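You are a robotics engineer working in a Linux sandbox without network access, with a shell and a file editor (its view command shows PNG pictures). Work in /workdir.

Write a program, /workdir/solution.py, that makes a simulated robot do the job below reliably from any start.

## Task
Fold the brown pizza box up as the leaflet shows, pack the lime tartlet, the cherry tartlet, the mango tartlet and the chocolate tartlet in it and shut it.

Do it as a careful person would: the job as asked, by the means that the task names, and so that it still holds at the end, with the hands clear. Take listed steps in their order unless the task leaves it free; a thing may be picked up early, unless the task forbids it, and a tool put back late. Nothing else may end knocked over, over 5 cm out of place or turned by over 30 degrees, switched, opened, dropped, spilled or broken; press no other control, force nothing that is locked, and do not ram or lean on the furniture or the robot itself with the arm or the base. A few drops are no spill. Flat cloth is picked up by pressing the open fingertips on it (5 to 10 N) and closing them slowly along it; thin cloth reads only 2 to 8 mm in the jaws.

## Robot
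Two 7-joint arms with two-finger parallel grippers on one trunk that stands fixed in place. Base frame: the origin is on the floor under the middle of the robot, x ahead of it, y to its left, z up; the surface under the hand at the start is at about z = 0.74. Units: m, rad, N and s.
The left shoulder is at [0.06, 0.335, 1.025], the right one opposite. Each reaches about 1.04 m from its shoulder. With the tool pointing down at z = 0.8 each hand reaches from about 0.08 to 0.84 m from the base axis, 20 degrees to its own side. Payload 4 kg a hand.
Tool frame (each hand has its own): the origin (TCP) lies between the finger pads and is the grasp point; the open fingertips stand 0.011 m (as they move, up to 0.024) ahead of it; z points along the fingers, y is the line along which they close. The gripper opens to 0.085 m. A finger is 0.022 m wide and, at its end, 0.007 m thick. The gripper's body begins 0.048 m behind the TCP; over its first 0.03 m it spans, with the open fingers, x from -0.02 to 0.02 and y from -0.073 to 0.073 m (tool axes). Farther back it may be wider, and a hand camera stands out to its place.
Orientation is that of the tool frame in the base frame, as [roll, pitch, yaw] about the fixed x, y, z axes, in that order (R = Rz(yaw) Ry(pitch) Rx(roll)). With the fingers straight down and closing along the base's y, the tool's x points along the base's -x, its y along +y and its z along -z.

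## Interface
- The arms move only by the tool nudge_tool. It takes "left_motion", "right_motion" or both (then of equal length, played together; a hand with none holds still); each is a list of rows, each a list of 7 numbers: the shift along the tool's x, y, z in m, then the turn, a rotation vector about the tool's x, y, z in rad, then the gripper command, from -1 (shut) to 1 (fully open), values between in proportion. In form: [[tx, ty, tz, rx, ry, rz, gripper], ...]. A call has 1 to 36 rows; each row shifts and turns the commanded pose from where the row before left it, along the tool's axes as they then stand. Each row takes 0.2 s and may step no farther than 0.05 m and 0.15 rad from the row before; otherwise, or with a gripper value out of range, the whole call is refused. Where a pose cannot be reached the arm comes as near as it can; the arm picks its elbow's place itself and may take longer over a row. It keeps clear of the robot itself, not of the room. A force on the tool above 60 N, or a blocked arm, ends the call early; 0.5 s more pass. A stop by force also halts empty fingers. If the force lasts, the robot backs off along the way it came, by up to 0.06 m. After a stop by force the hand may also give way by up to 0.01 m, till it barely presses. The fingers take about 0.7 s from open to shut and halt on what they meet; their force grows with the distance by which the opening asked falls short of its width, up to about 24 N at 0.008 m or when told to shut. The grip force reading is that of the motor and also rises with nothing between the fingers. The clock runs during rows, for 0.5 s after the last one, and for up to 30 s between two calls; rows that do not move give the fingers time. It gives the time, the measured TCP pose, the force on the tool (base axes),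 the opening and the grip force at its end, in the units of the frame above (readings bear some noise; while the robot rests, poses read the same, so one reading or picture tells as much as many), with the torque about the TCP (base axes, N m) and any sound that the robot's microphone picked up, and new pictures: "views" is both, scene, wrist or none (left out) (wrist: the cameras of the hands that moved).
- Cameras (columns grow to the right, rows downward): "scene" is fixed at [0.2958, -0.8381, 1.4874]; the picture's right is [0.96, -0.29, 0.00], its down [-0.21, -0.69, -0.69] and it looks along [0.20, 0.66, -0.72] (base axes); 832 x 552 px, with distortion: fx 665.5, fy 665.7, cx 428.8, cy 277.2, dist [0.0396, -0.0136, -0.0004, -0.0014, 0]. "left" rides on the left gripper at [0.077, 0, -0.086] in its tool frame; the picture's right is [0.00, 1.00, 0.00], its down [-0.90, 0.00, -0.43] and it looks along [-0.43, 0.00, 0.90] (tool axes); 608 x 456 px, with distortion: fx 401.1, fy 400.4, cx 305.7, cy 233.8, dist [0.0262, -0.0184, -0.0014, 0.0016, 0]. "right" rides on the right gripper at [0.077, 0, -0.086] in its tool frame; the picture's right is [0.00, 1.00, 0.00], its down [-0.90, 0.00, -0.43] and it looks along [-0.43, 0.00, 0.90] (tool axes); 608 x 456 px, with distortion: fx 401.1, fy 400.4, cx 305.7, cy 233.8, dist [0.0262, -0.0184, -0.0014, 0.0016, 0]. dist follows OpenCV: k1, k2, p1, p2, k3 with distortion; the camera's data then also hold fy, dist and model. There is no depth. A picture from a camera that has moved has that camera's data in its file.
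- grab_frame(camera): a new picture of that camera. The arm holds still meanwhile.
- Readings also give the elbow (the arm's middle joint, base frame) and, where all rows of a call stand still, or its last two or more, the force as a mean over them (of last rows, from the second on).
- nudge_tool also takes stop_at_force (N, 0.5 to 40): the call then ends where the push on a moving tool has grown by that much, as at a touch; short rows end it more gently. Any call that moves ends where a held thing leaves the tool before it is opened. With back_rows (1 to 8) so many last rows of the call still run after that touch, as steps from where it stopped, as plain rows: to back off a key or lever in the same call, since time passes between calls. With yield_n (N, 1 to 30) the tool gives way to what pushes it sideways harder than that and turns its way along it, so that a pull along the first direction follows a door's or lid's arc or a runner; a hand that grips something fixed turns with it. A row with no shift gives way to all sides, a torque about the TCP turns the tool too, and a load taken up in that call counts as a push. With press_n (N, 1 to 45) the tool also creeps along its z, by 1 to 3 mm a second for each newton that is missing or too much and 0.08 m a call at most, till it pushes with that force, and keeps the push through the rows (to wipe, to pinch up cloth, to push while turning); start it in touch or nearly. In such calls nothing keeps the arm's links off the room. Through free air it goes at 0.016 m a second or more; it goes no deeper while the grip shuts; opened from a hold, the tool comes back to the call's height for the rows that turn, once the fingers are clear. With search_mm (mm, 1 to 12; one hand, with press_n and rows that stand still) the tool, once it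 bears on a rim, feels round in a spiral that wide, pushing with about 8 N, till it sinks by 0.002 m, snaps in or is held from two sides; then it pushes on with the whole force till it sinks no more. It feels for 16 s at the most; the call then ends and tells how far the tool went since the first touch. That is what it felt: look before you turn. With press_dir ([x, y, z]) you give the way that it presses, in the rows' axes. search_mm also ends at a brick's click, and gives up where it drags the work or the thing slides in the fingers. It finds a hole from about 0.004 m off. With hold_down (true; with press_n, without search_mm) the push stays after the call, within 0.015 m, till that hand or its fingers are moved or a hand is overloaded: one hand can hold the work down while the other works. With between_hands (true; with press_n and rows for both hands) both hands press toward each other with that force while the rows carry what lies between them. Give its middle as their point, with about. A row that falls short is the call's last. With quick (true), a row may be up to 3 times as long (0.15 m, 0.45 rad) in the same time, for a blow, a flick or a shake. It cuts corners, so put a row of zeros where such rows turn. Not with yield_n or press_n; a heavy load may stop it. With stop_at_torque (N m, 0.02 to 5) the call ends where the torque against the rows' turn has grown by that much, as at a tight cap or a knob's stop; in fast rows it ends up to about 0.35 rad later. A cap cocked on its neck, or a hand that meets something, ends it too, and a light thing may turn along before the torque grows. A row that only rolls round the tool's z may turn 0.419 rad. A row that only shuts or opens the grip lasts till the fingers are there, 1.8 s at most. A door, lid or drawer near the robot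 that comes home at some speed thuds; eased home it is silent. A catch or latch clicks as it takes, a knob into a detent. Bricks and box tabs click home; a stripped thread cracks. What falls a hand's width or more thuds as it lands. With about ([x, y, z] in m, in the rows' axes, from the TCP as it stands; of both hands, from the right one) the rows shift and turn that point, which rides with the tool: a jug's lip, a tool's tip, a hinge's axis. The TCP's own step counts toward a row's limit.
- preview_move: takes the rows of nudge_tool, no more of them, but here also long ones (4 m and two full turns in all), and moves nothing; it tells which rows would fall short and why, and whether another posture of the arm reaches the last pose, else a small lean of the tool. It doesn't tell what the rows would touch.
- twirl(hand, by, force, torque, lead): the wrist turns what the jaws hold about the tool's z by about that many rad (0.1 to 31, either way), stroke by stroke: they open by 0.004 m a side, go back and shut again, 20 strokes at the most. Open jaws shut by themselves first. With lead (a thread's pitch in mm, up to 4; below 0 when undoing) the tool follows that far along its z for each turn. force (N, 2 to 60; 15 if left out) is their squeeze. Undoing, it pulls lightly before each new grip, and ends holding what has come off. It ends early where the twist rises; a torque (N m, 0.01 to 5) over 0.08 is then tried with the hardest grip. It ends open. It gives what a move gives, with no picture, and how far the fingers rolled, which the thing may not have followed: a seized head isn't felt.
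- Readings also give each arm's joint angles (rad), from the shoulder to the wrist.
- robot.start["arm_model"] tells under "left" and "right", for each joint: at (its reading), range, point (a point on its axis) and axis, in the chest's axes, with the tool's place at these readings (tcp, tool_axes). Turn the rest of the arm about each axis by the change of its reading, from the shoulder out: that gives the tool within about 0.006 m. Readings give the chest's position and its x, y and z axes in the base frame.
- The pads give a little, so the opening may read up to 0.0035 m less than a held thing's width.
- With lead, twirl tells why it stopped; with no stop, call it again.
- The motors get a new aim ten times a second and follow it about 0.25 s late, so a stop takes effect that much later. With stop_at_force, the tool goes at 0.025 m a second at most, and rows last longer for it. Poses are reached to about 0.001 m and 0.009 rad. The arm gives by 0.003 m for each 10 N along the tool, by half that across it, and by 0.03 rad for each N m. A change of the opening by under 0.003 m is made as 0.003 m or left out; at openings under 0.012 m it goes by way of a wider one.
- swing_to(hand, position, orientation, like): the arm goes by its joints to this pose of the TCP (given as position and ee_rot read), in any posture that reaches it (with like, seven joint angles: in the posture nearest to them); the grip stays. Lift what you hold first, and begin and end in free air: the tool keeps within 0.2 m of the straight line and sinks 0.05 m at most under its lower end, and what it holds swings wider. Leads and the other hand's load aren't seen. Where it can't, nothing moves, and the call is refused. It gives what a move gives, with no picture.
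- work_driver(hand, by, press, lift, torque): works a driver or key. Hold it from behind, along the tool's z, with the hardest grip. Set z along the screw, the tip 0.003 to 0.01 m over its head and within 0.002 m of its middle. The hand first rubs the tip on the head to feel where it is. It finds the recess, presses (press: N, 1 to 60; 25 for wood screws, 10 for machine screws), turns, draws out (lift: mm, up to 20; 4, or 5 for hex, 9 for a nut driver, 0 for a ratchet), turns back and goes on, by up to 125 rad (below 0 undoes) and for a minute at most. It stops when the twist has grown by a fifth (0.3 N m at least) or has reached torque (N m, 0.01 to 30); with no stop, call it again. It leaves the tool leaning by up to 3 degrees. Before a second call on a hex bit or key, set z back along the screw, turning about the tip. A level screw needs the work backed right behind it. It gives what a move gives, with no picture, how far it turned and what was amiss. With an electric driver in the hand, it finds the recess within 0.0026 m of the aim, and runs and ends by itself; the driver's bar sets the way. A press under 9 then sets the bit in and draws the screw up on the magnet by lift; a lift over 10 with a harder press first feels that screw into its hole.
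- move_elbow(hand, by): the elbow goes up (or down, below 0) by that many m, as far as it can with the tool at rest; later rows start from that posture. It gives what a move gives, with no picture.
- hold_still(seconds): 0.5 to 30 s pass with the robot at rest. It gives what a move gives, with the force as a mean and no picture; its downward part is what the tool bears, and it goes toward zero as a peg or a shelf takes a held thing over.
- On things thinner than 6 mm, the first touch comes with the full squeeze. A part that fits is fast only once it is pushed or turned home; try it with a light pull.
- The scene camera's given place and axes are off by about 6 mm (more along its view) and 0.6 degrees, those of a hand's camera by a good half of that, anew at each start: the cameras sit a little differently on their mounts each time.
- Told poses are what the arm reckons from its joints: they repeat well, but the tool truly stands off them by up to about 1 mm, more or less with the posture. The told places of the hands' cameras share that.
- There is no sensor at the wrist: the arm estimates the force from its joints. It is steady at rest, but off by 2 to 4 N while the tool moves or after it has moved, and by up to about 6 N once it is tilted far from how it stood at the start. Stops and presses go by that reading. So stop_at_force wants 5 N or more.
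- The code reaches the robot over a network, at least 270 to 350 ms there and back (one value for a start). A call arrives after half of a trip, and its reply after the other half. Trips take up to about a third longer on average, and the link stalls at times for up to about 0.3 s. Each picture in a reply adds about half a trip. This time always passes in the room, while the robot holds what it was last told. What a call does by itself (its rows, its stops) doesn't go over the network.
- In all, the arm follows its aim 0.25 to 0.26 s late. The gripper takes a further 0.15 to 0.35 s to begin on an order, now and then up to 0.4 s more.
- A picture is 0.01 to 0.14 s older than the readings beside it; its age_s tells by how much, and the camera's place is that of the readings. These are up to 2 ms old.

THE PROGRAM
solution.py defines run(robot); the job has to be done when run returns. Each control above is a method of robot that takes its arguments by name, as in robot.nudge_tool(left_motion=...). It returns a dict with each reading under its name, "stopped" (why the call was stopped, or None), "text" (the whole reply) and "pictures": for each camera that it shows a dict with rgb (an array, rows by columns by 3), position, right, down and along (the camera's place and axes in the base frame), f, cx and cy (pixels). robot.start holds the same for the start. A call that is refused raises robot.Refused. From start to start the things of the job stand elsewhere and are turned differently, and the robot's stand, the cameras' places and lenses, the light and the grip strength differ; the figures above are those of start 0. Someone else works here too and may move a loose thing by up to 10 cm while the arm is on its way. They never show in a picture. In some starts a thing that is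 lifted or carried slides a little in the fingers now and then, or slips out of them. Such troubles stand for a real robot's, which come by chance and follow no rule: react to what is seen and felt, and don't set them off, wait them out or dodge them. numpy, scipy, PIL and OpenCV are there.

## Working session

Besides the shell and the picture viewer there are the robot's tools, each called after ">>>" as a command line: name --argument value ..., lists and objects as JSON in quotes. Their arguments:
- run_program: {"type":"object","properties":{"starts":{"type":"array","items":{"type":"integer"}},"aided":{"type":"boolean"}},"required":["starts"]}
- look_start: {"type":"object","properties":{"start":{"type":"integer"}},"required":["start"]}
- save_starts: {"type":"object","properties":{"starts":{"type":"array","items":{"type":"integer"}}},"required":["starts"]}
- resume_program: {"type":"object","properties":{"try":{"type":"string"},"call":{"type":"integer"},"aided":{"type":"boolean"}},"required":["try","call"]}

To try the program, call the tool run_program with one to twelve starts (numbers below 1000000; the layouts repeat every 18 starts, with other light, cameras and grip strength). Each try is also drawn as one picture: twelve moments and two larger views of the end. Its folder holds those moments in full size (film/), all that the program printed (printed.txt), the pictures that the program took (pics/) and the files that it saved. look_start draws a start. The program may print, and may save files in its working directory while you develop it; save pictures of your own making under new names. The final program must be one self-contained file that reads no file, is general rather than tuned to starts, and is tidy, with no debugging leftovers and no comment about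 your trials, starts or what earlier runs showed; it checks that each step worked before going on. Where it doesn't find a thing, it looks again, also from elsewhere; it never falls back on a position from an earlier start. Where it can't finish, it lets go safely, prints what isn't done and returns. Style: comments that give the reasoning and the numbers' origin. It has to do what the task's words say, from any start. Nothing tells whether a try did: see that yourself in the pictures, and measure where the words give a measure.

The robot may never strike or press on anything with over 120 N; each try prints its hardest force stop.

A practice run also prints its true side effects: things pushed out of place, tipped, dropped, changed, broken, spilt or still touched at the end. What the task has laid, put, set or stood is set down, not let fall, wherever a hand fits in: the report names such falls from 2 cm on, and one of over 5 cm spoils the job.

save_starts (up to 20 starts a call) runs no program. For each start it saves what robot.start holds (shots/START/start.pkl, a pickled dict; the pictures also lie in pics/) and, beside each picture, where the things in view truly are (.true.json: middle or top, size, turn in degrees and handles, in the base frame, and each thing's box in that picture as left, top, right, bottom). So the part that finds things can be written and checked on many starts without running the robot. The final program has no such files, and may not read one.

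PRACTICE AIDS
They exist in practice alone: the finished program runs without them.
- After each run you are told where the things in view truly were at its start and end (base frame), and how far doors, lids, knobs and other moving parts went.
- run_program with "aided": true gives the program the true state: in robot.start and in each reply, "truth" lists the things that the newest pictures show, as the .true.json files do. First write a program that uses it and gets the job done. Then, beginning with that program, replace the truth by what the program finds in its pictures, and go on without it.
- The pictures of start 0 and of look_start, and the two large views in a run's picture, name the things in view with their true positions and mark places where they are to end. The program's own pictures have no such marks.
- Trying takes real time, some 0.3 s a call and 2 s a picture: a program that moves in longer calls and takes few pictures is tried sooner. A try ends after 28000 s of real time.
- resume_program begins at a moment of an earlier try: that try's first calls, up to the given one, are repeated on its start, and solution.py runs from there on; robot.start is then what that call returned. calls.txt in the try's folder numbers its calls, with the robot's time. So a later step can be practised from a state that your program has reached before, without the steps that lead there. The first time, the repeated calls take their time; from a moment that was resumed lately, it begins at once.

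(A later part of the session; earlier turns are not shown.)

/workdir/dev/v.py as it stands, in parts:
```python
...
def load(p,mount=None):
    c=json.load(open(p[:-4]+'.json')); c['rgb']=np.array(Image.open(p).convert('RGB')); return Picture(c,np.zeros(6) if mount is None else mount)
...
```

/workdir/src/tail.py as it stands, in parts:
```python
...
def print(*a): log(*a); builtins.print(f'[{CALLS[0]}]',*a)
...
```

>>> run_program --starts '[241,247,250,216]'

```text
start 241: the program ran to its end; ended at 418 s after 189 calls; force stops 0; side effects: tartlet broken; tartlet broken; picture: runs/105_start241/film.png
truly, at the start (base frame, m): brown pizza box middle [0.612, -0.091, 0.741], turned -18.0 degrees; lime tartlet middle [0.529, 0.313, 0.755], turned -98.0 degrees; brown pizza box inside top [0.612, -0.089, 0.743], turned -18.0 degrees; cherry tartlet middle [0.615, -0.412, 0.755], turned 63.0 degrees; mango tartlet middle [0.789, 0.321, 0.755], turned -4.0 degrees; chocolate tartlet middle [0.737, -0.52, 0.755], turned -149.0 degrees; brown pizza box inner wall middle [0.559, -0.25, 0.741], turned to 0.0 degrees (shut 90.0, open 0.0); brown pizza box left front ear middle [0.467, -0.17, 0.741], turned to 0.0 degrees (shut 90.0, open 0.0); brown pizza box wall top middle [0.567, -0.227, 0.741], turned to 0.0 degrees (shut 90.0, open 0.0); brown pizza box front wall middle [0.575, -0.203, 0.741], turned to -0.0 degrees (shut 90.0, open 0.0); brown pizza box left back ear middle [0.541, 0.056, 0.741], turned to 0.0 degrees (shut 90.0, open 0.0); brown pizza box left lid wing middle [0.586, 0.164, 0.741], turned to 0.0 degrees (shut 90.0, open 0.0); brown pizza box left side middle [0.504, -0.056, 0.741], turned to 0.0 degrees (shut 90.0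, open 0.0); brown pizza box right front ear middle [0.681, -0.241, 0.741], turned to 0.0 degrees (shut 90.0, open 0.0); brown pizza box back wall middle [0.649, 0.021, 0.741], turned to -0.0 degrees (shut 90.0, open 0.0); brown pizza box lid middle [0.684, 0.129, 0.741], turned to 0.0 degrees (shut 90.0, open 0.0)
truly, at the end (base frame, m): brown pizza box middle [0.612, -0.091, 0.741], turned -18.0 degrees; lime tartlet middle [0.532, 0.314, 0.755], turned -101.0 degrees; brown pizza box inside top [0.612, -0.089, 0.743], turned -18.0 degrees; cherry tartlet middle [0.615, -0.413, 0.755], turned 62.0 degrees; mango tartlet middle [0.791, 0.322, 0.755], turned -4.0 degrees; chocolate tartlet middle [0.737, -0.521, 0.755], turned -146.0 degrees; brown pizza box lid flap middle [0.718, 0.232, 0.741], turned to 0.0 degrees (shut 90.0, open 0.0); brown pizza box lid middle [0.684, 0.129, 0.741], turned to 0.0 degrees (shut 90.0, open 0.0); brown pizza box right lid wing middle [0.783, 0.099, 0.741], turned to 0.0 degrees (shut 90.0, open 0.0); brown pizza box left lid wing middle [0.586, 0.164, 0.741], turned to 0.0 degrees (shut 90.0, open 0.0); brown pizza box right front ear middle [0.681, -0.241, 0.741], turned to 0.0 degrees (shut 90.0, open 0.0); brown pizza box inner wall middle [0.559, -0.25, 0.741], turned to 0.0 degrees (shut 90.0, open 0.0); brown pizza box back wall middle [0.649, 0.021, 0.741], turned to -0.0 degrees (shut 90.0, open 0.0); brown pizza box right back ear middle [0.756, -0.015, 0.741], turned to 0.0 degrees (shut 90.0, open 0.0); brown pizza box wall top middle [0.567, -0.227, 0.741], turned to 0.0 degrees (shut 90.0, open 0.0); brown pizza box front wall middle [0.575, -0.203, 0.741], turned to -0.0 degrees (shut 90.0, open 0.0)
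truly, parts that move: brown pizza box inner wall turns from 90 (shut) to 0 (open) degrees: 0 at the start, 0 to 0 on the way, 0 at the end; brown pizza box left front ear turns from 90 (shut) to 0 (open) degrees: 0 at the start, 0 to 0 on the way, 0 at the end; brown pizza box wall top turns from 90 (shut) to 0 (open) degrees: 0 at the start, 0 to 0 on the way, 0 at the end; brown pizza box front wall turns from 90 (shut) to 0 (open) degrees: -0 at the start, -0 to -0 on the way, -0 at the end; brown pizza box left back ear turns from 90 (shut) to 0 (open) degrees: 0 at the start, 0 to 0 on the way, 0 at the end; brown pizza box left lid wing turns from 90 (shut) to 0 (open) degrees: 0 at the start, 0 to 0 on the way, 0 at the end; brown pizza box left side turns from 90 (shut) to 0 (open) degrees: 0 at the start, 0 to 0 on the way, 0 at the end; brown pizza box right front ear turns from 90 (shut) to 0 (open) degrees: 0 at the start, 0 to 0 on the way, 0 at the end

start 247: the program ran to its end; ended at 479 s after 211 calls; force stops 0; side effects: none; picture: runs/105_start247/film.png
truly, at the start (base frame, m): brown pizza box middle [0.594, 0.038, 0.741], turned 21.0 degrees; lime tartlet middle [0.524, 0.456, 0.755], turned 36.0 degrees; brown pizza box inside top [0.593, 0.039, 0.743], turned 21.0 degrees; cherry tartlet middle [0.521, -0.352, 0.755], turned 170.0 degrees; mango tartlet middle [0.764, 0.333, 0.755], turned -83.0 degrees; chocolate tartlet middle [0.637, -0.342, 0.755], turned -146.0 degrees; brown pizza box lid middle [0.51, 0.253, 0.741], turned to 0.0 degrees (shut 90.0, open 0.0); brown pizza box lid flap middle [0.471, 0.354, 0.741], turned to 0.0 degrees (shut 90.0, open 0.0); brown pizza box left lid wing middle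 [0.412, 0.218, 0.741], turned to 0.0 degrees (shut 90.0, open 0.0); brown pizza box right lid wing middle [0.606, 0.293, 0.741], turned to 0.0 degrees (shut 90.0, open 0.0); brown pizza box back wall middle [0.551, 0.148, 0.741], turned to -0.0 degrees (shut 90.0, open 0.0); brown pizza box left back ear middle [0.446, 0.106, 0.741], turned to 0.0 degrees (shut 90.0, open 0.0); brown pizza box left front ear middle [0.532, -0.116, 0.741], turned to 0.0 degrees (shut 90.0, open 0.0); brown pizza box right back ear middle [0.656, 0.188, 0.741], turned to 0.0 degrees (shut 90.0, open 0.0); brown pizza box inner wall middle [0.654, -0.119, 0.741], turned to 0.0 degrees (shut 90.0, open 0.0); brown pizza box wall top middle [0.646, -0.096, 0.741], turned to 0.0 degrees (shut 90.0, open 0.0)
truly, at the end (base frame, m): brown pizza box middle [0.594, 0.038, 0.741], turned 21.0 degrees; brown pizza box inside top [0.593, 0.039, 0.743], turned 21.0 degrees; cherry tartlet middle [0.522, -0.351, 0.755], turned 170.0 degrees; mango tartlet middle [0.765, 0.333, 0.755], turned -83.0 degrees; chocolate tartlet middle [0.638, -0.341, 0.755], turned -146.0 degrees; brown pizza box right lid wing middle [0.606, 0.293, 0.741], turned to 0.0 degrees (shut 90.0, open 0.0); brown pizza box right back ear middle [0.656, 0.188, 0.741], turned to 0.0 degrees (shut 90.0, open 0.0); brown pizza box inner wall middle [0.654, -0.119, 0.741], turned to 0.0 degrees (shut 90.0, open 0.0); brown pizza box wall top middle [0.646, -0.096, 0.741], turned to 0.0 degrees (shut 90.0, open 0.0); brown pizza box left front ear middle [0.532, -0.116, 0.741], turned to 0.0 degrees (shut 90.0, open 0.0); brown pizza box right side middle [0.699, 0.078, 0.741], turned to 0.0 degrees (shut 90.0, open 0.0);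 brown pizza box lid middle [0.51, 0.253, 0.741], turned to 0.0 degrees (shut 90.0, open 0.0); brown pizza box front wall middle [0.637, -0.073, 0.741], turned to -0.0 degrees (shut 90.0, open 0.0); brown pizza box back wall middle [0.551, 0.148, 0.741], turned to -0.0 degrees (shut 90.0, open 0.0); box leaflet middle [0.874, 0.047, 0.873], turned -83.0 degrees; brown pizza box right front ear middle [0.743, -0.034, 0.741], turned to 0.0 degrees (shut 90.0, open 0.0)
truly, parts that move: brown pizza box lid turns from 90 (shut) to 0 (open) degrees: 0 at the start, 0 to 0 on the way, 0 at the end; brown pizza box lid flap turns from 90 (shut) to 0 (open) degrees: 0 at the start, 0 to 0 on the way, 0 at the end; brown pizza box left lid wing turns from 90 (shut) to 0 (open) degrees: 0 at the start, 0 to 0 on the way, 0 at the end; brown pizza box right lid wing turns from 90 (shut) to 0 (open) degrees: 0 at the start, 0 to 0 on the way, 0 at the end; brown pizza box back wall turns from 90 (shut) to 0 (open) degrees: -0 at the start, -0 to -0 on the way, -0 at the end; brown pizza box left back ear turns from 90 (shut) to 0 (open) degrees: 0 at the start, 0 to 0 on the way, 0 at the end; brown pizza box left front ear turns from 90 (shut) to 0 (open) degrees: 0 at the start, 0 to 0 on the way, 0 at the end; brown pizza box right back ear turns from 90 (shut) to 0 (open) degrees: 0 at the start, 0 to 0 on the way, 0 at the end

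start 250: the program ran to its end; ended at 434 s after 201 calls; force stops 0; side effects: none; picture: runs/105_start250/film.png
truly, at the start (base frame, m): brown pizza box middle [0.542, -0.037, 0.741], turned -16.0 degrees; lime tartlet middle [0.396, 0.157, 0.755], turned -148.0 degrees; brown pizza box inside top [0.543, -0.035, 0.743], turned -16.0 degrees; cherry tartlet middle [0.442, -0.383, 0.755], turned 96.0 degrees; mango tartlet middle [0.639, 0.377, 0.755], turned -12.0 degrees; chocolate tartlet middle [0.523, -0.318, 0.755], turned -8.0 degrees; brown pizza box inner wall middle [0.496, -0.198, 0.741], turned to 0.0 degrees (shut 90.0, open 0.0); brown pizza box wall top middle [0.503, -0.175, 0.741], turned to 0.0 degrees (shut 90.0, open 0.0); brown pizza box front wall middle [0.51, -0.151, 0.741], turned to -0.0 degrees (shut 90.0, open 0.0); brown pizza box right front ear middle [0.618, -0.184, 0.741], turned to 0.0 degrees (shut 90.0, open 0.0); brown pizza box left front ear middle [0.401, -0.122, 0.741], turned to 0.0 degrees (shut 90.0, open 0.0); brown pizza box right side middle [0.651, -0.068, 0.741], turned to 0.0 degrees (shut 90.0, open 0.0); brown pizza box left back ear middle [0.466, 0.107, 0.741], turned to 0.0 degrees (shut 90.0, open 0.0); brown pizza box left side middle [0.434, -0.006, 0.741], turned to 0.0 degrees (shut 90.0, open 0.0); brown pizza box left lid wing middle [0.507, 0.217, 0.741], turned to 0.0 degrees (shut 90.0, open 0.0); brown pizza box back wall middle [0.575, 0.077, 0.741], turned to -0.0 degrees (shut 90.0, open 0.0)
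truly, at the end (base frame, m): brown pizza box middle [0.542, -0.037, 0.741], turned -16.0 degrees; brown pizza box inside top [0.543, -0.035, 0.743], turned -16.0 degrees; cherry tartlet middle [0.442, -0.384, 0.755], turned 96.0 degrees; mango tartlet middle [0.639, 0.377, 0.755], turned -11.0 degrees; chocolate tartlet middle [0.524, -0.319, 0.755], turned -10.0 degrees; brown pizza box lid flap middle [0.636, 0.29, 0.741], turned to 0.0 degrees (shut 90.0, open 0.0); brown pizza box inner wall middle [0.496, -0.198, 0.741], turned to 0.0 degrees (shut 90.0, open 0.0); brown pizza box wall top middle [0.503, -0.175, 0.741], turned to 0.0 degrees (shut 90.0, open 0.0); brown pizza box right front ear middle [0.618, -0.184, 0.741], turned to 0.0 degrees (shut 90.0, open 0.0); brown pizza box front wall middle [0.51, -0.151, 0.741], turned to -0.0 degrees (shut 90.0, open 0.0); brown pizza box lid middle [0.606, 0.185, 0.741], turned to 0.0 degrees (shut 90.0, open 0.0); brown pizza box left lid wing middle [0.507, 0.217, 0.741], turned to 0.0 degrees (shut 90.0, open 0.0); brown pizza box right lid wing middle [0.707, 0.159, 0.741], turned to 0.0 degrees (shut 90.0, open 0.0); brown pizza box left front ear middle [0.401, -0.122, 0.741], turned to 0.0 degrees (shut 90.0, open 0.0); brown pizza box right side middle [0.651, -0.068, 0.741], turned to 0.0 degrees (shut 90.0, open 0.0); brown pizza box back wall middle [0.575, 0.077, 0.741], turned to -0.0 degrees (shut 90.0, open 0.0)
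truly, parts that move: brown pizza box inner wall turns from 90 (shut) to 0 (open) degrees: 0 at the start, 0 to 0 on the way, 0 at the end; brown pizza box wall top turns from 90 (shut) to 0 (open) degrees: 0 at the start, 0 to 0 on the way, 0 at the end; brown pizza box front wall turns from 90 (shut) to 0 (open) degrees: -0 at the start, -0 to -0 on the way, -0 at the end; brown pizza box right front ear turns from 90 (shut) to 0 (open) degrees: 0 at the start, 0 to 0 on the way, 0 at the end; brown pizza box left front ear turns from 90 (shut) to 0 (open) degrees: 0 at the start, 0 to 0 on the way, 0 at the end; brown pizza box right side turns from 90 (shut) to 0 (open) degrees: 0 at the start, 0 to 0 on the way, 0 at the end; brown pizza box left back ear turns from 90 (shut) to 0 (open) degrees: 0 at the start, 0 to 0 on the way, 0 at the end; brown pizza box left side turns from 90 (shut) to 0 (open) degrees: 0 at the start, 0 to 0 on the way, 0 at the end

start 216: the program ran to its end; ended at 411 s after 189 calls; force stops 0; side effects: none; picture: runs/105_start216/film.png
truly, at the start (base frame, m): brown pizza box middle [0.473, -0.071, 0.741], turned 163.0 degrees; lime tartlet middle [0.546, 0.23, 0.755], turned 13.0 degrees; brown pizza box inside top [0.473, -0.073, 0.743], turned 163.0 degrees; cherry tartlet middle [0.511, -0.522, 0.755], turned -168.0 degrees; mango tartlet middle [0.749, 0.186, 0.755], turned -150.0 degrees; chocolate tartlet middle [0.661, -0.372, 0.755], turned 172.0 degrees; brown pizza box left lid wing middle [0.506, -0.325, 0.741], turned to 0.0 degrees (shut 90.0, open 0.0); brown pizza box lid flap middle [0.376, -0.397, 0.741], turned to 0.0 degrees (shut 90.0, open 0.0); brown pizza box lid middle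 [0.407, -0.293, 0.741], turned to 0.0 degrees (shut 90.0, open 0.0); brown pizza box inner wall middle [0.521, 0.089, 0.741], turned to 0.0 degrees (shut 90.0, open 0.0); brown pizza box wall top middle [0.514, 0.066, 0.741], turned to 0.0 degrees (shut 90.0, open 0.0); brown pizza box front wall middle [0.507, 0.042, 0.741], turned to -0.0 degrees (shut 90.0, open 0.0); brown pizza box left back ear middle [0.548, -0.216, 0.741], turned to 0.0 degrees (shut 90.0, open 0.0); brown pizza box right front ear middle [0.399, 0.076, 0.741], turned to 0.0 degrees (shut 90.0, open 0.0); brown pizza box back wall middle [0.439, -0.185, 0.741], turned to -0.0 degrees (shut 90.0, open 0.0); brown pizza box left front ear middle [0.616, 0.012, 0.741], turned to -0.0 degrees (shut 90.0, open 0.0)
truly, at the end (base frame, m): brown pizza box middle [0.473, -0.071, 0.741], turned 163.0 degrees; lime tartlet middle [0.548, 0.23, 0.755], turned 12.0 degrees; brown pizza box inside top [0.473, -0.073, 0.743], turned 163.0 degrees; cherry tartlet middle [0.513, -0.52, 0.755], turned -169.0 degrees; mango tartlet middle [0.749, 0.187, 0.755], turned -149.0 degrees; chocolate tartlet middle [0.662, -0.37, 0.755], turned 170.0 degrees; brown pizza box left lid wing middle [0.506, -0.325, 0.741], turned to 0.0 degrees (shut 90.0, open 0.0); brown pizza box left back ear middle [0.548, -0.216, 0.741], turned to 0.0 degrees (shut 90.0, open 0.0); brown pizza box left front ear middle [0.616, 0.012, 0.741], turned to -0.0 degrees (shut 90.0, open 0.0); brown pizza box inner wall middle [0.521, 0.089, 0.741], turned to 0.0 degrees (shut 90.0, open 0.0); brown pizza box wall top middle [0.514, 0.066, 0.741], turned to 0.0 degrees (shut 90.0, open 0.0); brown pizza box lid middle [0.407, -0.293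, 0.741], turned to 0.0 degrees (shut 90.0, open 0.0); brown pizza box left side middle [0.582, -0.104, 0.741], turned to 0.0 degrees (shut 90.0, open 0.0); brown pizza box front wall middle [0.507, 0.042, 0.741], turned to -0.0 degrees (shut 90.0, open 0.0); brown pizza box lid flap middle [0.376, -0.397, 0.741], turned to 0.0 degrees (shut 90.0, open 0.0); brown pizza box back wall middle [0.439, -0.185, 0.741], turned to -0.0 degrees (shut 90.0, open 0.0)
truly, parts that move: brown pizza box left lid wing turns from 90 (shut) to 0 (open) degrees: 0 at the start, 0 to 0 on the way, 0 at the end; brown pizza box lid flap turns from 90 (shut) to 0 (open) degrees: 0 at the start, 0 to 0 on the way, 0 at the end; brown pizza box lid turns from 90 (shut) to 0 (open) degrees: 0 at the start, 0 to 0 on the way, 0 at the end; brown pizza box inner wall turns from 90 (shut) to 0 (open) degrees: 0 at the start, 0 to 0 on the way, 0 at the end; brown pizza box wall top turns from 90 (shut) to 0 (open) degrees: 0 at the start, 0 to 0 on the way, 0 at the end; brown pizza box front wall turns from 90 (shut) to 0 (open) degrees: -0 at the start, -0 to -0 on the way, -0 at the end; brown pizza box left back ear turns from 90 (shut) to 0 (open) degrees: 0 at the start, 0 to 0 on the way, 0 at the end; brown pizza box right front ear turns from 90 (shut) to 0 (open) degrees: 0 at the start, 0 to 0 on the way, 0 at the end
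```

```bash
cd /workdir; for d in runs/105_*; do echo $d; grep -E "RES|^   [a-z]" $d/log.txt; done
```

```text
runs/105_start216
[101] RES lime l lean0 [53.8x54.8]50.4/8.5 2 R1/4:50.4/20.6 2239 T5:!51.1/14.6 432223321 R15/4:50.4/17.8 3232423 R23/4:49.3/20.9 727 T26:!50.4/7.0 22 R29/4:50.0/22.0 318232 [53.9x54.8]
[128] RES cher r lean0 [54.1x55.4]49.3/8.4 32248 R5/4:50.4/0.1  [52.3x55.4]
[146] RES mang l lean5 [53.8x55.2]49.3/8.7 8 T0:!49.3/7.7  [53.5x55.2]
[186] RES choc r lean0 [53.4x53.4]52.6/9.8 333323234322 [52.9x53.6]
runs/105_start241
[101] RES lime l lean0 [54.7x55.8]50.4/12.9 423 R3/4:49.7/24.4 4 R5/4:49.7/25.7 5 R7/4:49.7/23.7 6 R9/4:50.0/26.9 436 R13/4:49.1/23.1 626 R17/4:49.1/23.0 4 R19/4:50.0/25.0  R20/3.2:50.0/20.5 232536 R27/4:50.4/17.3 52c23162 [54.7x55.8]
[118] RES cher r lean0 [54.0x55.3]49.1/12.3  R0/3.2:47.5/24.6  [50.4x55.2]
[140] RES mang l lean10 [54.4x56.2]49.1/11.6 442 T2:43.2/0.0  [47.9x56.1]
[186] RES choc r lean5 [54.2x55.5]52.0/16.3 4 R1/3.2:51.7/30.0  R2/3.2:51.7/30.1 43 R5/3.2:51.7/30.3  R6/3.2:51.7/30.5  R7/3.2:51.7/30.7 4 R9/3.2:51.7/30.7 33 [54.1x55.4]
runs/105_start247
[120] RES lime l lean0 [54.8x55.6]50.0/13.1  R0/3.2:49.2/23.4 2 R2/3.2:49.2/24.4  R3/4:49.2/22.1  R4/3.2:49.6/24.7  R5/4:50.4/19.3 b T6:!51.6/11.8  R7/4:49.2/21.3  R8/3.2:49.6/25.0 2 R10/3.2:50.0/20.5  R11/4:49.2/22.3  R12/3.2:49.2/23.4  R13/4:49.2/21.1 424 R17/4:49.6/23.3  R18/3.2:49.2/23.3  R19/4:49.2/21.1 6 R21/4:49.2/20.9 6 T22:!50.0/7.2  R23/4:49.2/21.8 4 R25/4:49.2/20.7  R26/3.2:50.4/14.6  R27/4:49.2/21.2  R28/3.2:49.2/24.8  R29/4:49.2/20.5  R30/3.2:49.6/25.0 23 R33/4:49.2/21.1 42 [54.7x55.6]
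[137] RES cher r lean0 [54.2x55.1]48.8/10.9  R0/3.2:48.4/24.4  [52.7x55.1]
[164] RES mang l lean5 [54.8x55.8]48.8/12.8 49133 R5/4:50.0/0.0  [52.0x55.7]
[208] RES choc r lean0 [54.3x55.2]51.6/14.7 343 R3/3.2:51.6/28.2 4b T5:!51.6/14.7 3334 R10/3.2:51.6/27.1 3 [54.2x55.1]
runs/105_start250
[107] RES lime l lean0 [54.6x55.6]50.0/14.1  R0/3.2:49.6/26.8 a T1:!50.4/9.5 5 R3/4:49.6/26.2 62 R6/3.2:49.2/26.3  R7/4:49.2/23.8  R8/3.2:49.2/26.2 24 R11/4:49.2/23.6 a R13/4:49.6/26.0 62524 R19/4:50.0/24.2  R20/3.2:49.6/27.0  R21/4:49.2/23.1 42 R24/3.2:49.2/25.6 25232624 R33/4:50.4/17.0  R34/3.2:49.2/26.9 2 [54.6x55.6]
[134] RES cher r lean0 [54.5x55.3]48.0/8.6 99244 R5/4:45.6/17.1  [51.6x55.2]
[155] RES mang l lean0 [54.8x55.8]48.8/11.6 45 R2/4:46.4/20.2  [52.8x55.6]
[198] RES choc r lean0 [54.4x55.3]52.0/18.9  R0/3.2:52.0/24.2 8c444433 R9/3.2:51.6/30.3 4 R11/3.2:52.0/20.6  [54.3x55.3]
```

```bash
cd /workdir
python3 - <<'E'
import pickle,glob,numpy as np
s=pickle.load(open(sorted(glob.glob('shots/*/start.pkl'))[0],'rb'))
for h in('left','right'): print(h,np.round(s['arm_model'][h]['range'],2).tolist())
E
ls runs/090_start210/pics/*.png | sed 's/.*pics.//' | tr '\n' ' '; sed -n 1,74p src/p1.py; sed -n 110,135p src/p3.py
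```

```text
left [[-3.05, 3.05], [-2.2, 2.2], [-3.05, 3.05], [0.03, 2.53], [-3.05, 3.05], [-2.04, 2.04], [-3.05, 3.05]]
right [[-3.05, 3.05], [-2.2, 2.2], [-3.05, 3.05], [0.03, 2.53], [-3.05, 3.05], [-2.04, 2.04], [-3.05, 3.05]]
000_left.png 000_right.png 000_scene.png 001_left.png 001_right.png 002_left.png 002_right.png 004_left.png 004_right.png 008_left.png 021_left.png 021_right.png 028_left.png 028_right.png 031_left.png 034_left.png 034_right.png 035_left.png 035_right.png 038_left.png 038_right.png 041_left.png 044_left.png 044_right.png 045_left.png 045_right.png 048_left.png 048_right.png 051_left.png 053_left.png 053_right.png 055_left.png 055_right.png from contextlib import suppress

import cv2
import numpy as np
from scipy.spatial import KDTree
from scipy.spatial.transform import Rotation

X, Y, Z = np.eye(3)
TABLE_Z = 0.74          # m, from the task
HANDS = ('left', 'right')


class Trouble(Exception):
    """A step did not go as it should."""


# --------------------------------------------------------------------------- geometry

def vec(*values):
    return np.array(values, float)


def unit(v):
    return np.asarray(v, float) / np.linalg.norm(v)


def sind(angle):
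    return np.sin(np.radians(angle))


def cosd(angle):
    return np.cos(np.radians(angle))


def turned(axis, angle):
    """Matrix of a turn by `angle` degrees about a unit axis."""
    return cv2.Rodrigues(np.asarray(axis, float) * np.radians(angle))[0]


def tool_axes(along, camera):
    """Tool frame whose fingers point `along` and whose camera stands out toward `camera`."""
    z = unit(along)
    x = unit(camera - z * (camera @ z))
    return np.column_stack([x, np.cross(z, x), z])


class Frame:
    """A frame that lies on the table top, in mm and degrees.

    With hand = -1 its y axis is mirrored, so that one set of paths serves for a lid on either side.
    """

    def __init__(self, x=0.0, y=0.0, yaw=0.0, hand=1):
        self.pose, self.hand = vec(x, y, yaw), hand
        self.axes = turned(Z, yaw) @ np.diag([1, hand, 1])
        self.origin = vec(x, y, 0)

    def to_room(self, points):
        return np.asarray(points, float) @ self.axes.T + self.origin

    def from_room(self, points):
        return (np.asarray(points, float) - self.origin) @ self.axes

    def shifted(self, by):
        return Frame(*self.to_room(by)[:2], self.pose[2], self.hand)


ROOM = Frame()          # the base frame in mm, with z counted from the table top


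def in_mm(position):
    """A position as the robot tells it, in the room frame."""
    return (np.asarray(position, float) - TABLE_Z * Z) * 1000

        square = np.minimum(x * x + y * y, 1.2)
        scale = 1 + k1 * square + k2 * square ** 2 + 2 * (p1 * np.clip(y, -1, 1) + p2 * np.clip(x, -1, 1))
        return np.stack([self.data['f'] * (x * scale + p2 * square) + self.data['cx'],
                         self.data['fy'] * (y * scale + p1 * square) + self.data['cy']], -1)

    def at(self, layer, pixels):
        """Values of a layer at a table of pixels; 0 outside the picture."""
        return cv2.remap(layer.astype(np.float32), pixels.astype(np.float32), None, cv2.INTER_LINEAR)

    def silhouette(self, corners):
        mask = np.zeros(self.card.shape, np.uint8)
        pixels = np.rint(self.project(np.concatenate(corners, 1)) * 16).astype(np.int32)
        for panel in np.split(pixels, np.cumsum([panel.shape[1] for panel in corners])[:-1], 1):
            cv2.fillPoly(mask, [panel[0]], 1, shift=4)
            cv2.fillPoly(mask, [panel[1]], 1, shift=4)
        return mask


def overlap(pictures, box):
    """Pixels of card that the box's silhouette covers, less the other pixels that it covers."""
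    corners, score = box.corners(), 0
    for picture in pictures:
        covered = (picture.silhouette(corners) > 0) & picture.clear
        score += 2 * np.count_nonzero(covered & picture.card) - np.count_nonzero(covered)
    return score
```

```bash
cd /workdir; cat src/mk.sh; wc -l src/p*.py
```

```text
#!/bin/bash
# mk.sh final | mk.sh dev ["extra python"] | mk.sh res "TRY:STEP ..." ["extra python"]
cd /workdir; cat src/p0.py src/p[1-6].py > solution.py 2>/dev/null
[ "$1" = final ] && exit
cat src/tail.py >> solution.py
if [ "$1" = res ]; then python3 - $2 <<'P'
import sys,base64,pickle
out={}
for a in sys.argv[1:]:
    t,s=a.split(':'); b=open(f'runs/{t}/state{s}.pkl','rb').read(); c=pickle.loads(b)[1]
    tm={int(l.split()[0]):float(l.split()[1]) for l in open(f'runs/{t}/calls.txt') if l.split()[0].isdigit()}[c]
    out[tm]=base64.b64encode(b); print(t,'step',s,'call',c,'time',tm)
open('solution.py','a').write('RESUME='+repr(out)+'\n')
P
echo "$3" >> solution.py; else echo "$2" >> solution.py; fi
python3 -m pyflakes solution.py 2>/dev/null | head; python3 -m py_compile solution.py
   13 src/p0.py
   74 src/p1.py
  174 src/p2.py
  254 src/p3.py
   79 src/p4.py
  126 src/p5.py
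  767 src/p6.py
 1487 total
```

```bash
cd /workdir; cat src/p0.py src/p1.py src/p2.py
```

```text
"""Folds a pizza box from its flat blank, packs four tartlets in it and shuts it.

The creases are folded in the leaflet's order: sides, ears, front wall, back wall, the lid's wings and
flap, and last the lid. One hand holds the card down while the shut fingers of the other, used as a
peg, fold it. Card springs back, so each crease is folded past its place and held there for a while.
The wings and the flap need the table under them for that, so the back wall is folded by swinging the
tray up, and the box lies on its lid until they are done.

The hand cameras find the blank by fitting a model of its panels to its outline, and after each step
the same fit measures the creases.

Lengths are in mm and angles in degrees, except where the robot is spoken to.
"""
from contextlib import suppress

import cv2
import numpy as np
from scipy.spatial import KDTree
from scipy.spatial.transform import Rotation

X, Y, Z = np.eye(3)
TABLE_Z = 0.74          # m, from the task
HANDS = ('left', 'right')


class Trouble(Exception):
    """A step did not go as it should."""


# --------------------------------------------------------------------------- geometry

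def vec(*values):
    return np.array(values, float)


def unit(v):
    return np.asarray(v, float) / np.linalg.norm(v)


def sind(angle):
    return np.sin(np.radians(angle))


def cosd(angle):
    return np.cos(np.radians(angle))


def turned(axis, angle):
    """Matrix of a turn by `angle` degrees about a unit axis."""
    return cv2.Rodrigues(np.asarray(axis, float) * np.radians(angle))[0]


def tool_axes(along, camera):
    """Tool frame whose fingers point `along` and whose camera stands out toward `camera`."""
    z = unit(along)
    x = unit(camera - z * (camera @ z))
    return np.column_stack([x, np.cross(z, x), z])


class Frame:
    """A frame that lies on the table top, in mm and degrees.

    With hand = -1 its y axis is mirrored, so that one set of paths serves for a lid on either side.
    """

    def __init__(self, x=0.0, y=0.0, yaw=0.0, hand=1):
        self.pose, self.hand = vec(x, y, yaw), hand
        self.axes = turned(Z, yaw) @ np.diag([1, hand, 1])
        self.origin = vec(x, y, 0)

    def to_room(self, points):
        return np.asarray(points, float) @ self.axes.T + self.origin

    def from_room(self, points):
        return (np.asarray(points, float) - self.origin) @ self.axes

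    def shifted(self, by):
        return Frame(*self.to_room(by)[:2], self.pose[2], self.hand)


ROOM = Frame()          # the base frame in mm, with z counted from the table top


def in_mm(position):
    """A position as the robot tells it, in the room frame."""
    return (np.asarray(position, float) - TABLE_Z * Z) * 1000


# --------------------------------------------------------------------------- the arms

SHOULDERS = {'left': vec(60, 335, 285), 'right': vec(60, -335, 285)}
WRIST = 333             # from the fingertips back to the wrist's middle
REACH = vec(255, 690)   # from shoulder to wrist; the elbow stops at 230, and the arm is straight at 735
POSTURE = [-0.5, 0.2, -0.9, 1.5, 0.1, 1.5, 2.7]     # elbow out; the last joint has room for a quarter turn


def tip_ahead(gap):
    """How far the fingertips stand ahead of the TCP (mm): the fingers swing on a linkage."""
    return np.interp(gap, [0, 12, 25, 40, 55.6, 71, 85], [23.8, 24.4, 23.8, 22.3, 19.8, 15.8, 10.7])


class Way:
    """A waypoint of the fingertips; what is left out stays as it was.

    along: where the fingers point; camera: the side to which the hand camera stands out;
    push: the force (N) that the fingertips are to exert there; rows: least number of 0.2 s rows.
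    """

    def __init__(self, tip=None, along=None, camera=None, gap=None, push=None, rows=1):
        self.tip, self.along, self.camera = tip, along, camera
        self.gap, self.push, self.rows = gap, push, rows


class Arms:
    """Moves both hands along waypoints that are given in `self.frame`."""

    def __init__(self, robot):
        self.robot, self.reply, self.frame = robot, robot.start, ROOM
        self.model = robot.start['arm_model']
        self.gap = {hand: self.opening(hand) for hand in HANDS}
        self.clicks = 0     # how many the microphone has picked up
        self.forget_aim()

    def forget_aim(self):
        """At the start, and after a call that ends early, the command is where the hands stand."""
        self.aim = {hand: self.measured(hand) for hand in HANDS}    # the pose last commanded
        self.goal = dict(self.aim)                                  # the same without the allowance for a push
        self.push = {hand: np.zeros(3) for hand in HANDS}

    def call(self, control, **arguments):
        try:
            self.reply = control(**arguments)
        except self.robot.Refused as refusal:
            self.forget_aim()
            raise Trouble('a move was refused (%s)' % refusal) from refusal
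        self.clicks += sum(line.count('click') for line in self.reply['text'].splitlines() if 'heard' in line)

    def measured(self, hand):
        return (in_mm(self.reply[hand + '_position']),
                Rotation.from_euler('xyz', self.reply[hand + '_ee_rot']).as_matrix())

    def opening(self, hand):
        return self.reply[hand + '_finger_gap'] * 1000

    def tip(self, hand):
        tcp, axes = self.measured(hand)
        return self.frame.from_room(tcp + axes[:, 2] * tip_ahead(self.opening(hand)))

    def force(self, hand):
        """The force that the hand exerts."""
        return -np.array(self.reply[hand + '_ft_force']) @ self.frame.axes

    def give(self, hand, force):
        """Shift (mm) and turn (rad) by which the arm yields to a force at the fingertips.

        Commanding that much beyond a contact makes the arm a spring that exerts the force. The joints
        yield by 1 and 2 mrad per N m (shoulder and elbow, wrist); the rest is the task's 0.3 mm/N along
        the tool and half that across it.
        """
        model = self.model[hand]
        turn, shift, points, axes = np.eye(3), np.zeros(3), [], []
        for point, axis, at, now in zip(np.array(model['point']), np.array(model['axis']), model['at'],
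                                        self.reply[hand + '_joint angles']):
            points.append(turn @ point + shift)
            axes.append(turn @ unit(axis))
            joint = turned(unit(axis), np.degrees(now - at))
            turn, shift = turn @ joint, shift + turn @ (point - joint @ point)
        tcp, along = turn @ model['tcp'] + shift, turn @ model['tool_axes'][2]
        jacobian = np.vstack([np.cross(axes, tcp - np.array(points)).T, np.transpose(axes)])
        moment = np.cross(along * tip_ahead(0) / 1000, force)
        yields = jacobian @ (vec(1, 1, 1, 1, 2, 2, 2) * 1e-3 * (jacobian.T @ np.r_[force, moment]))
        return yields[:3] * 1000 + 0.15 * (force + along * (along @ force)), yields[3:] + 0.015 * moment

    def plan(self, hand, ways, step):
        """The commanded pose and opening of each row."""
        (tcp, axes), (goal, wanted), gap = self.aim[hand], self.goal[hand], self.gap[hand]
        tip, push, rows = goal + wanted[:, 2] * tip_ahead(gap), self.push[hand], []
        for way in ways:
            gap = gap if way.gap is None else way.gap
            if way.tip is not None:
                tip, push = self.frame.to_room(way.tip), np.zeros(3)
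            if way.push is not None:
                push = self.frame.axes @ way.push
            wanted = tool_axes(wanted[:, 2] if way.along is None else self.frame.axes @ way.along,
                               wanted[:, 0] if way.camera is None else self.frame.axes @ way.camera)
            goal = tip - wanted[:, 2] * tip_ahead(gap)
            shift, turn = self.give(hand, push)
            end, end_axes = goal + shift, Rotation.from_rotvec(turn).as_matrix() @ wanted
            swing = Rotation.from_matrix(axes.T @ end_axes).as_rotvec()
            count = max(way.rows, int(np.ceil(max(np.linalg.norm(end - tcp) / step, np.linalg.norm(swing) / 0.14))))
            rows += [(tcp + (end - tcp) * part, axes @ Rotation.from_rotvec(swing * part).as_matrix(), gap)
                     for part in np.arange(1, count + 1) / count]
            tcp, axes = end, end_axes
        self.goal[hand], self.push[hand] = (goal, wanted), push
        return rows

    def move(self, paths, step=30, **options):
        """Plays the waypoints of one hand or both, at no more than `step` mm a row."""
        plans = {hand: self.plan(hand, ways, step) for hand, ways in paths.items()}
        count = max(map(len, plans.values()))
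        for first in range(0, count, 36):
            motions = {}
            for hand, plan in plans.items():
                rows = motions[hand + '_motion'] = []
                for index in range(first, min(first + 36, count)):
                    (tcp, axes), (end, end_axes, gap) = self.aim[hand], plan[min(index, len(plan) - 1)]
                    row = [*(end - tcp) @ axes / 1000, *Rotation.from_matrix(axes.T @ end_axes).as_rotvec(),
                           np.clip(gap / 42.5 - 1, -1, 1)]
                    rows.append([float(value) for value in row])
                    self.aim[hand], self.gap[hand] = (end, end_axes), gap
            self.call(self.robot.nudge_tool, **motions, **options)
            short = [hand for hand in plans if hand + ' hand out of reach' in self.reply['text']]
            if self.reply['stopped'] or short:
                self.forget_aim()
                raise Trouble('a move ended early (%s)' % (self.reply['stopped'] or 'out of reach'))

    def travel(self, paths, **options):
        """A move through free air. Its end shows how far the command has crept from what was reckoned."""
        self.move({hand: ways + [Way()] for hand, ways in paths.items()}, step=45, **options)
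        for hand in paths:
            # Only part of the miss is taken over, as the rest may be the joints' friction.
            tcp, axes = self.aim[hand]
            self.aim[hand] = (tcp + 0.6 * (self.measured(hand)[0] - tcp), axes)

    def wait(self, seconds):
        self.call(self.robot.hold_still, seconds=seconds)

    def jaws(self, hand, gap):
        """Opens or shuts the jaws in one step while the arm keeps still; tells whether they have come to rest."""
        self.call(self.robot.nudge_tool, **{hand + '_motion': [[0.0] * 6 + [gap / 42.5 - 1]] * 4})
        self.gap[hand], first = gap, self.opening(hand)
        if self.reply['stopped']:       # a bounce at the first touch is taken for a lost grip
            self.forget_aim()
        self.wait(0.5)
        return abs(self.opening(hand) - first) < 1

    def swing(self, hand, tip):
        """Brings a hand, pointing down, to a place by its joints, in the posture that leaves its wrist free to turn."""
        self.call(self.robot.swing_to, hand=hand, position=list((tip + tip_ahead(0) * Z) / 1000 + TABLE_Z * Z),
                  orientation=[np.pi, 0, np.pi], like=POSTURE)
        self.forget_aim()

    def overreach(self, hand, tip, along=-Z):
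        """By how much (a level vector) the wrist would stand too far from the shoulder, or too near."""
        arm = self.frame.to_room(tip) - WRIST * unit(self.frame.axes @ along) - SHOULDERS[hand]
        level, limits = np.hypot(*arm[:2]), np.sqrt(np.maximum(REACH ** 2 - arm[2] ** 2, 0))
        return (level - np.clip(level, *limits)) * unit(arm * vec(1, 1, 0)) @ self.frame.axes

    def nearest(self, hand, tip, along=-Z):
        """The place nearest to `tip`, at its height, that the hand can reach."""
        return tip - self.overreach(hand, tip, along)

    def withdraw(self, height):
        """Draws both hands back along their fingers, the way they came, until they are that high."""
        paths = {}
        for hand in HANDS:
            tip, along = self.tip(hand), self.measured(hand)[1][:, 2] @ self.frame.axes
            back = np.clip((height - tip[2]) / max(-along[2], 0.1), 0, 150)
            paths[hand] = [Way(tip - min(back, 4) * along, rows=2), Way(self.nearest(hand, tip - back * along, along))]
        self.move(paths)
```

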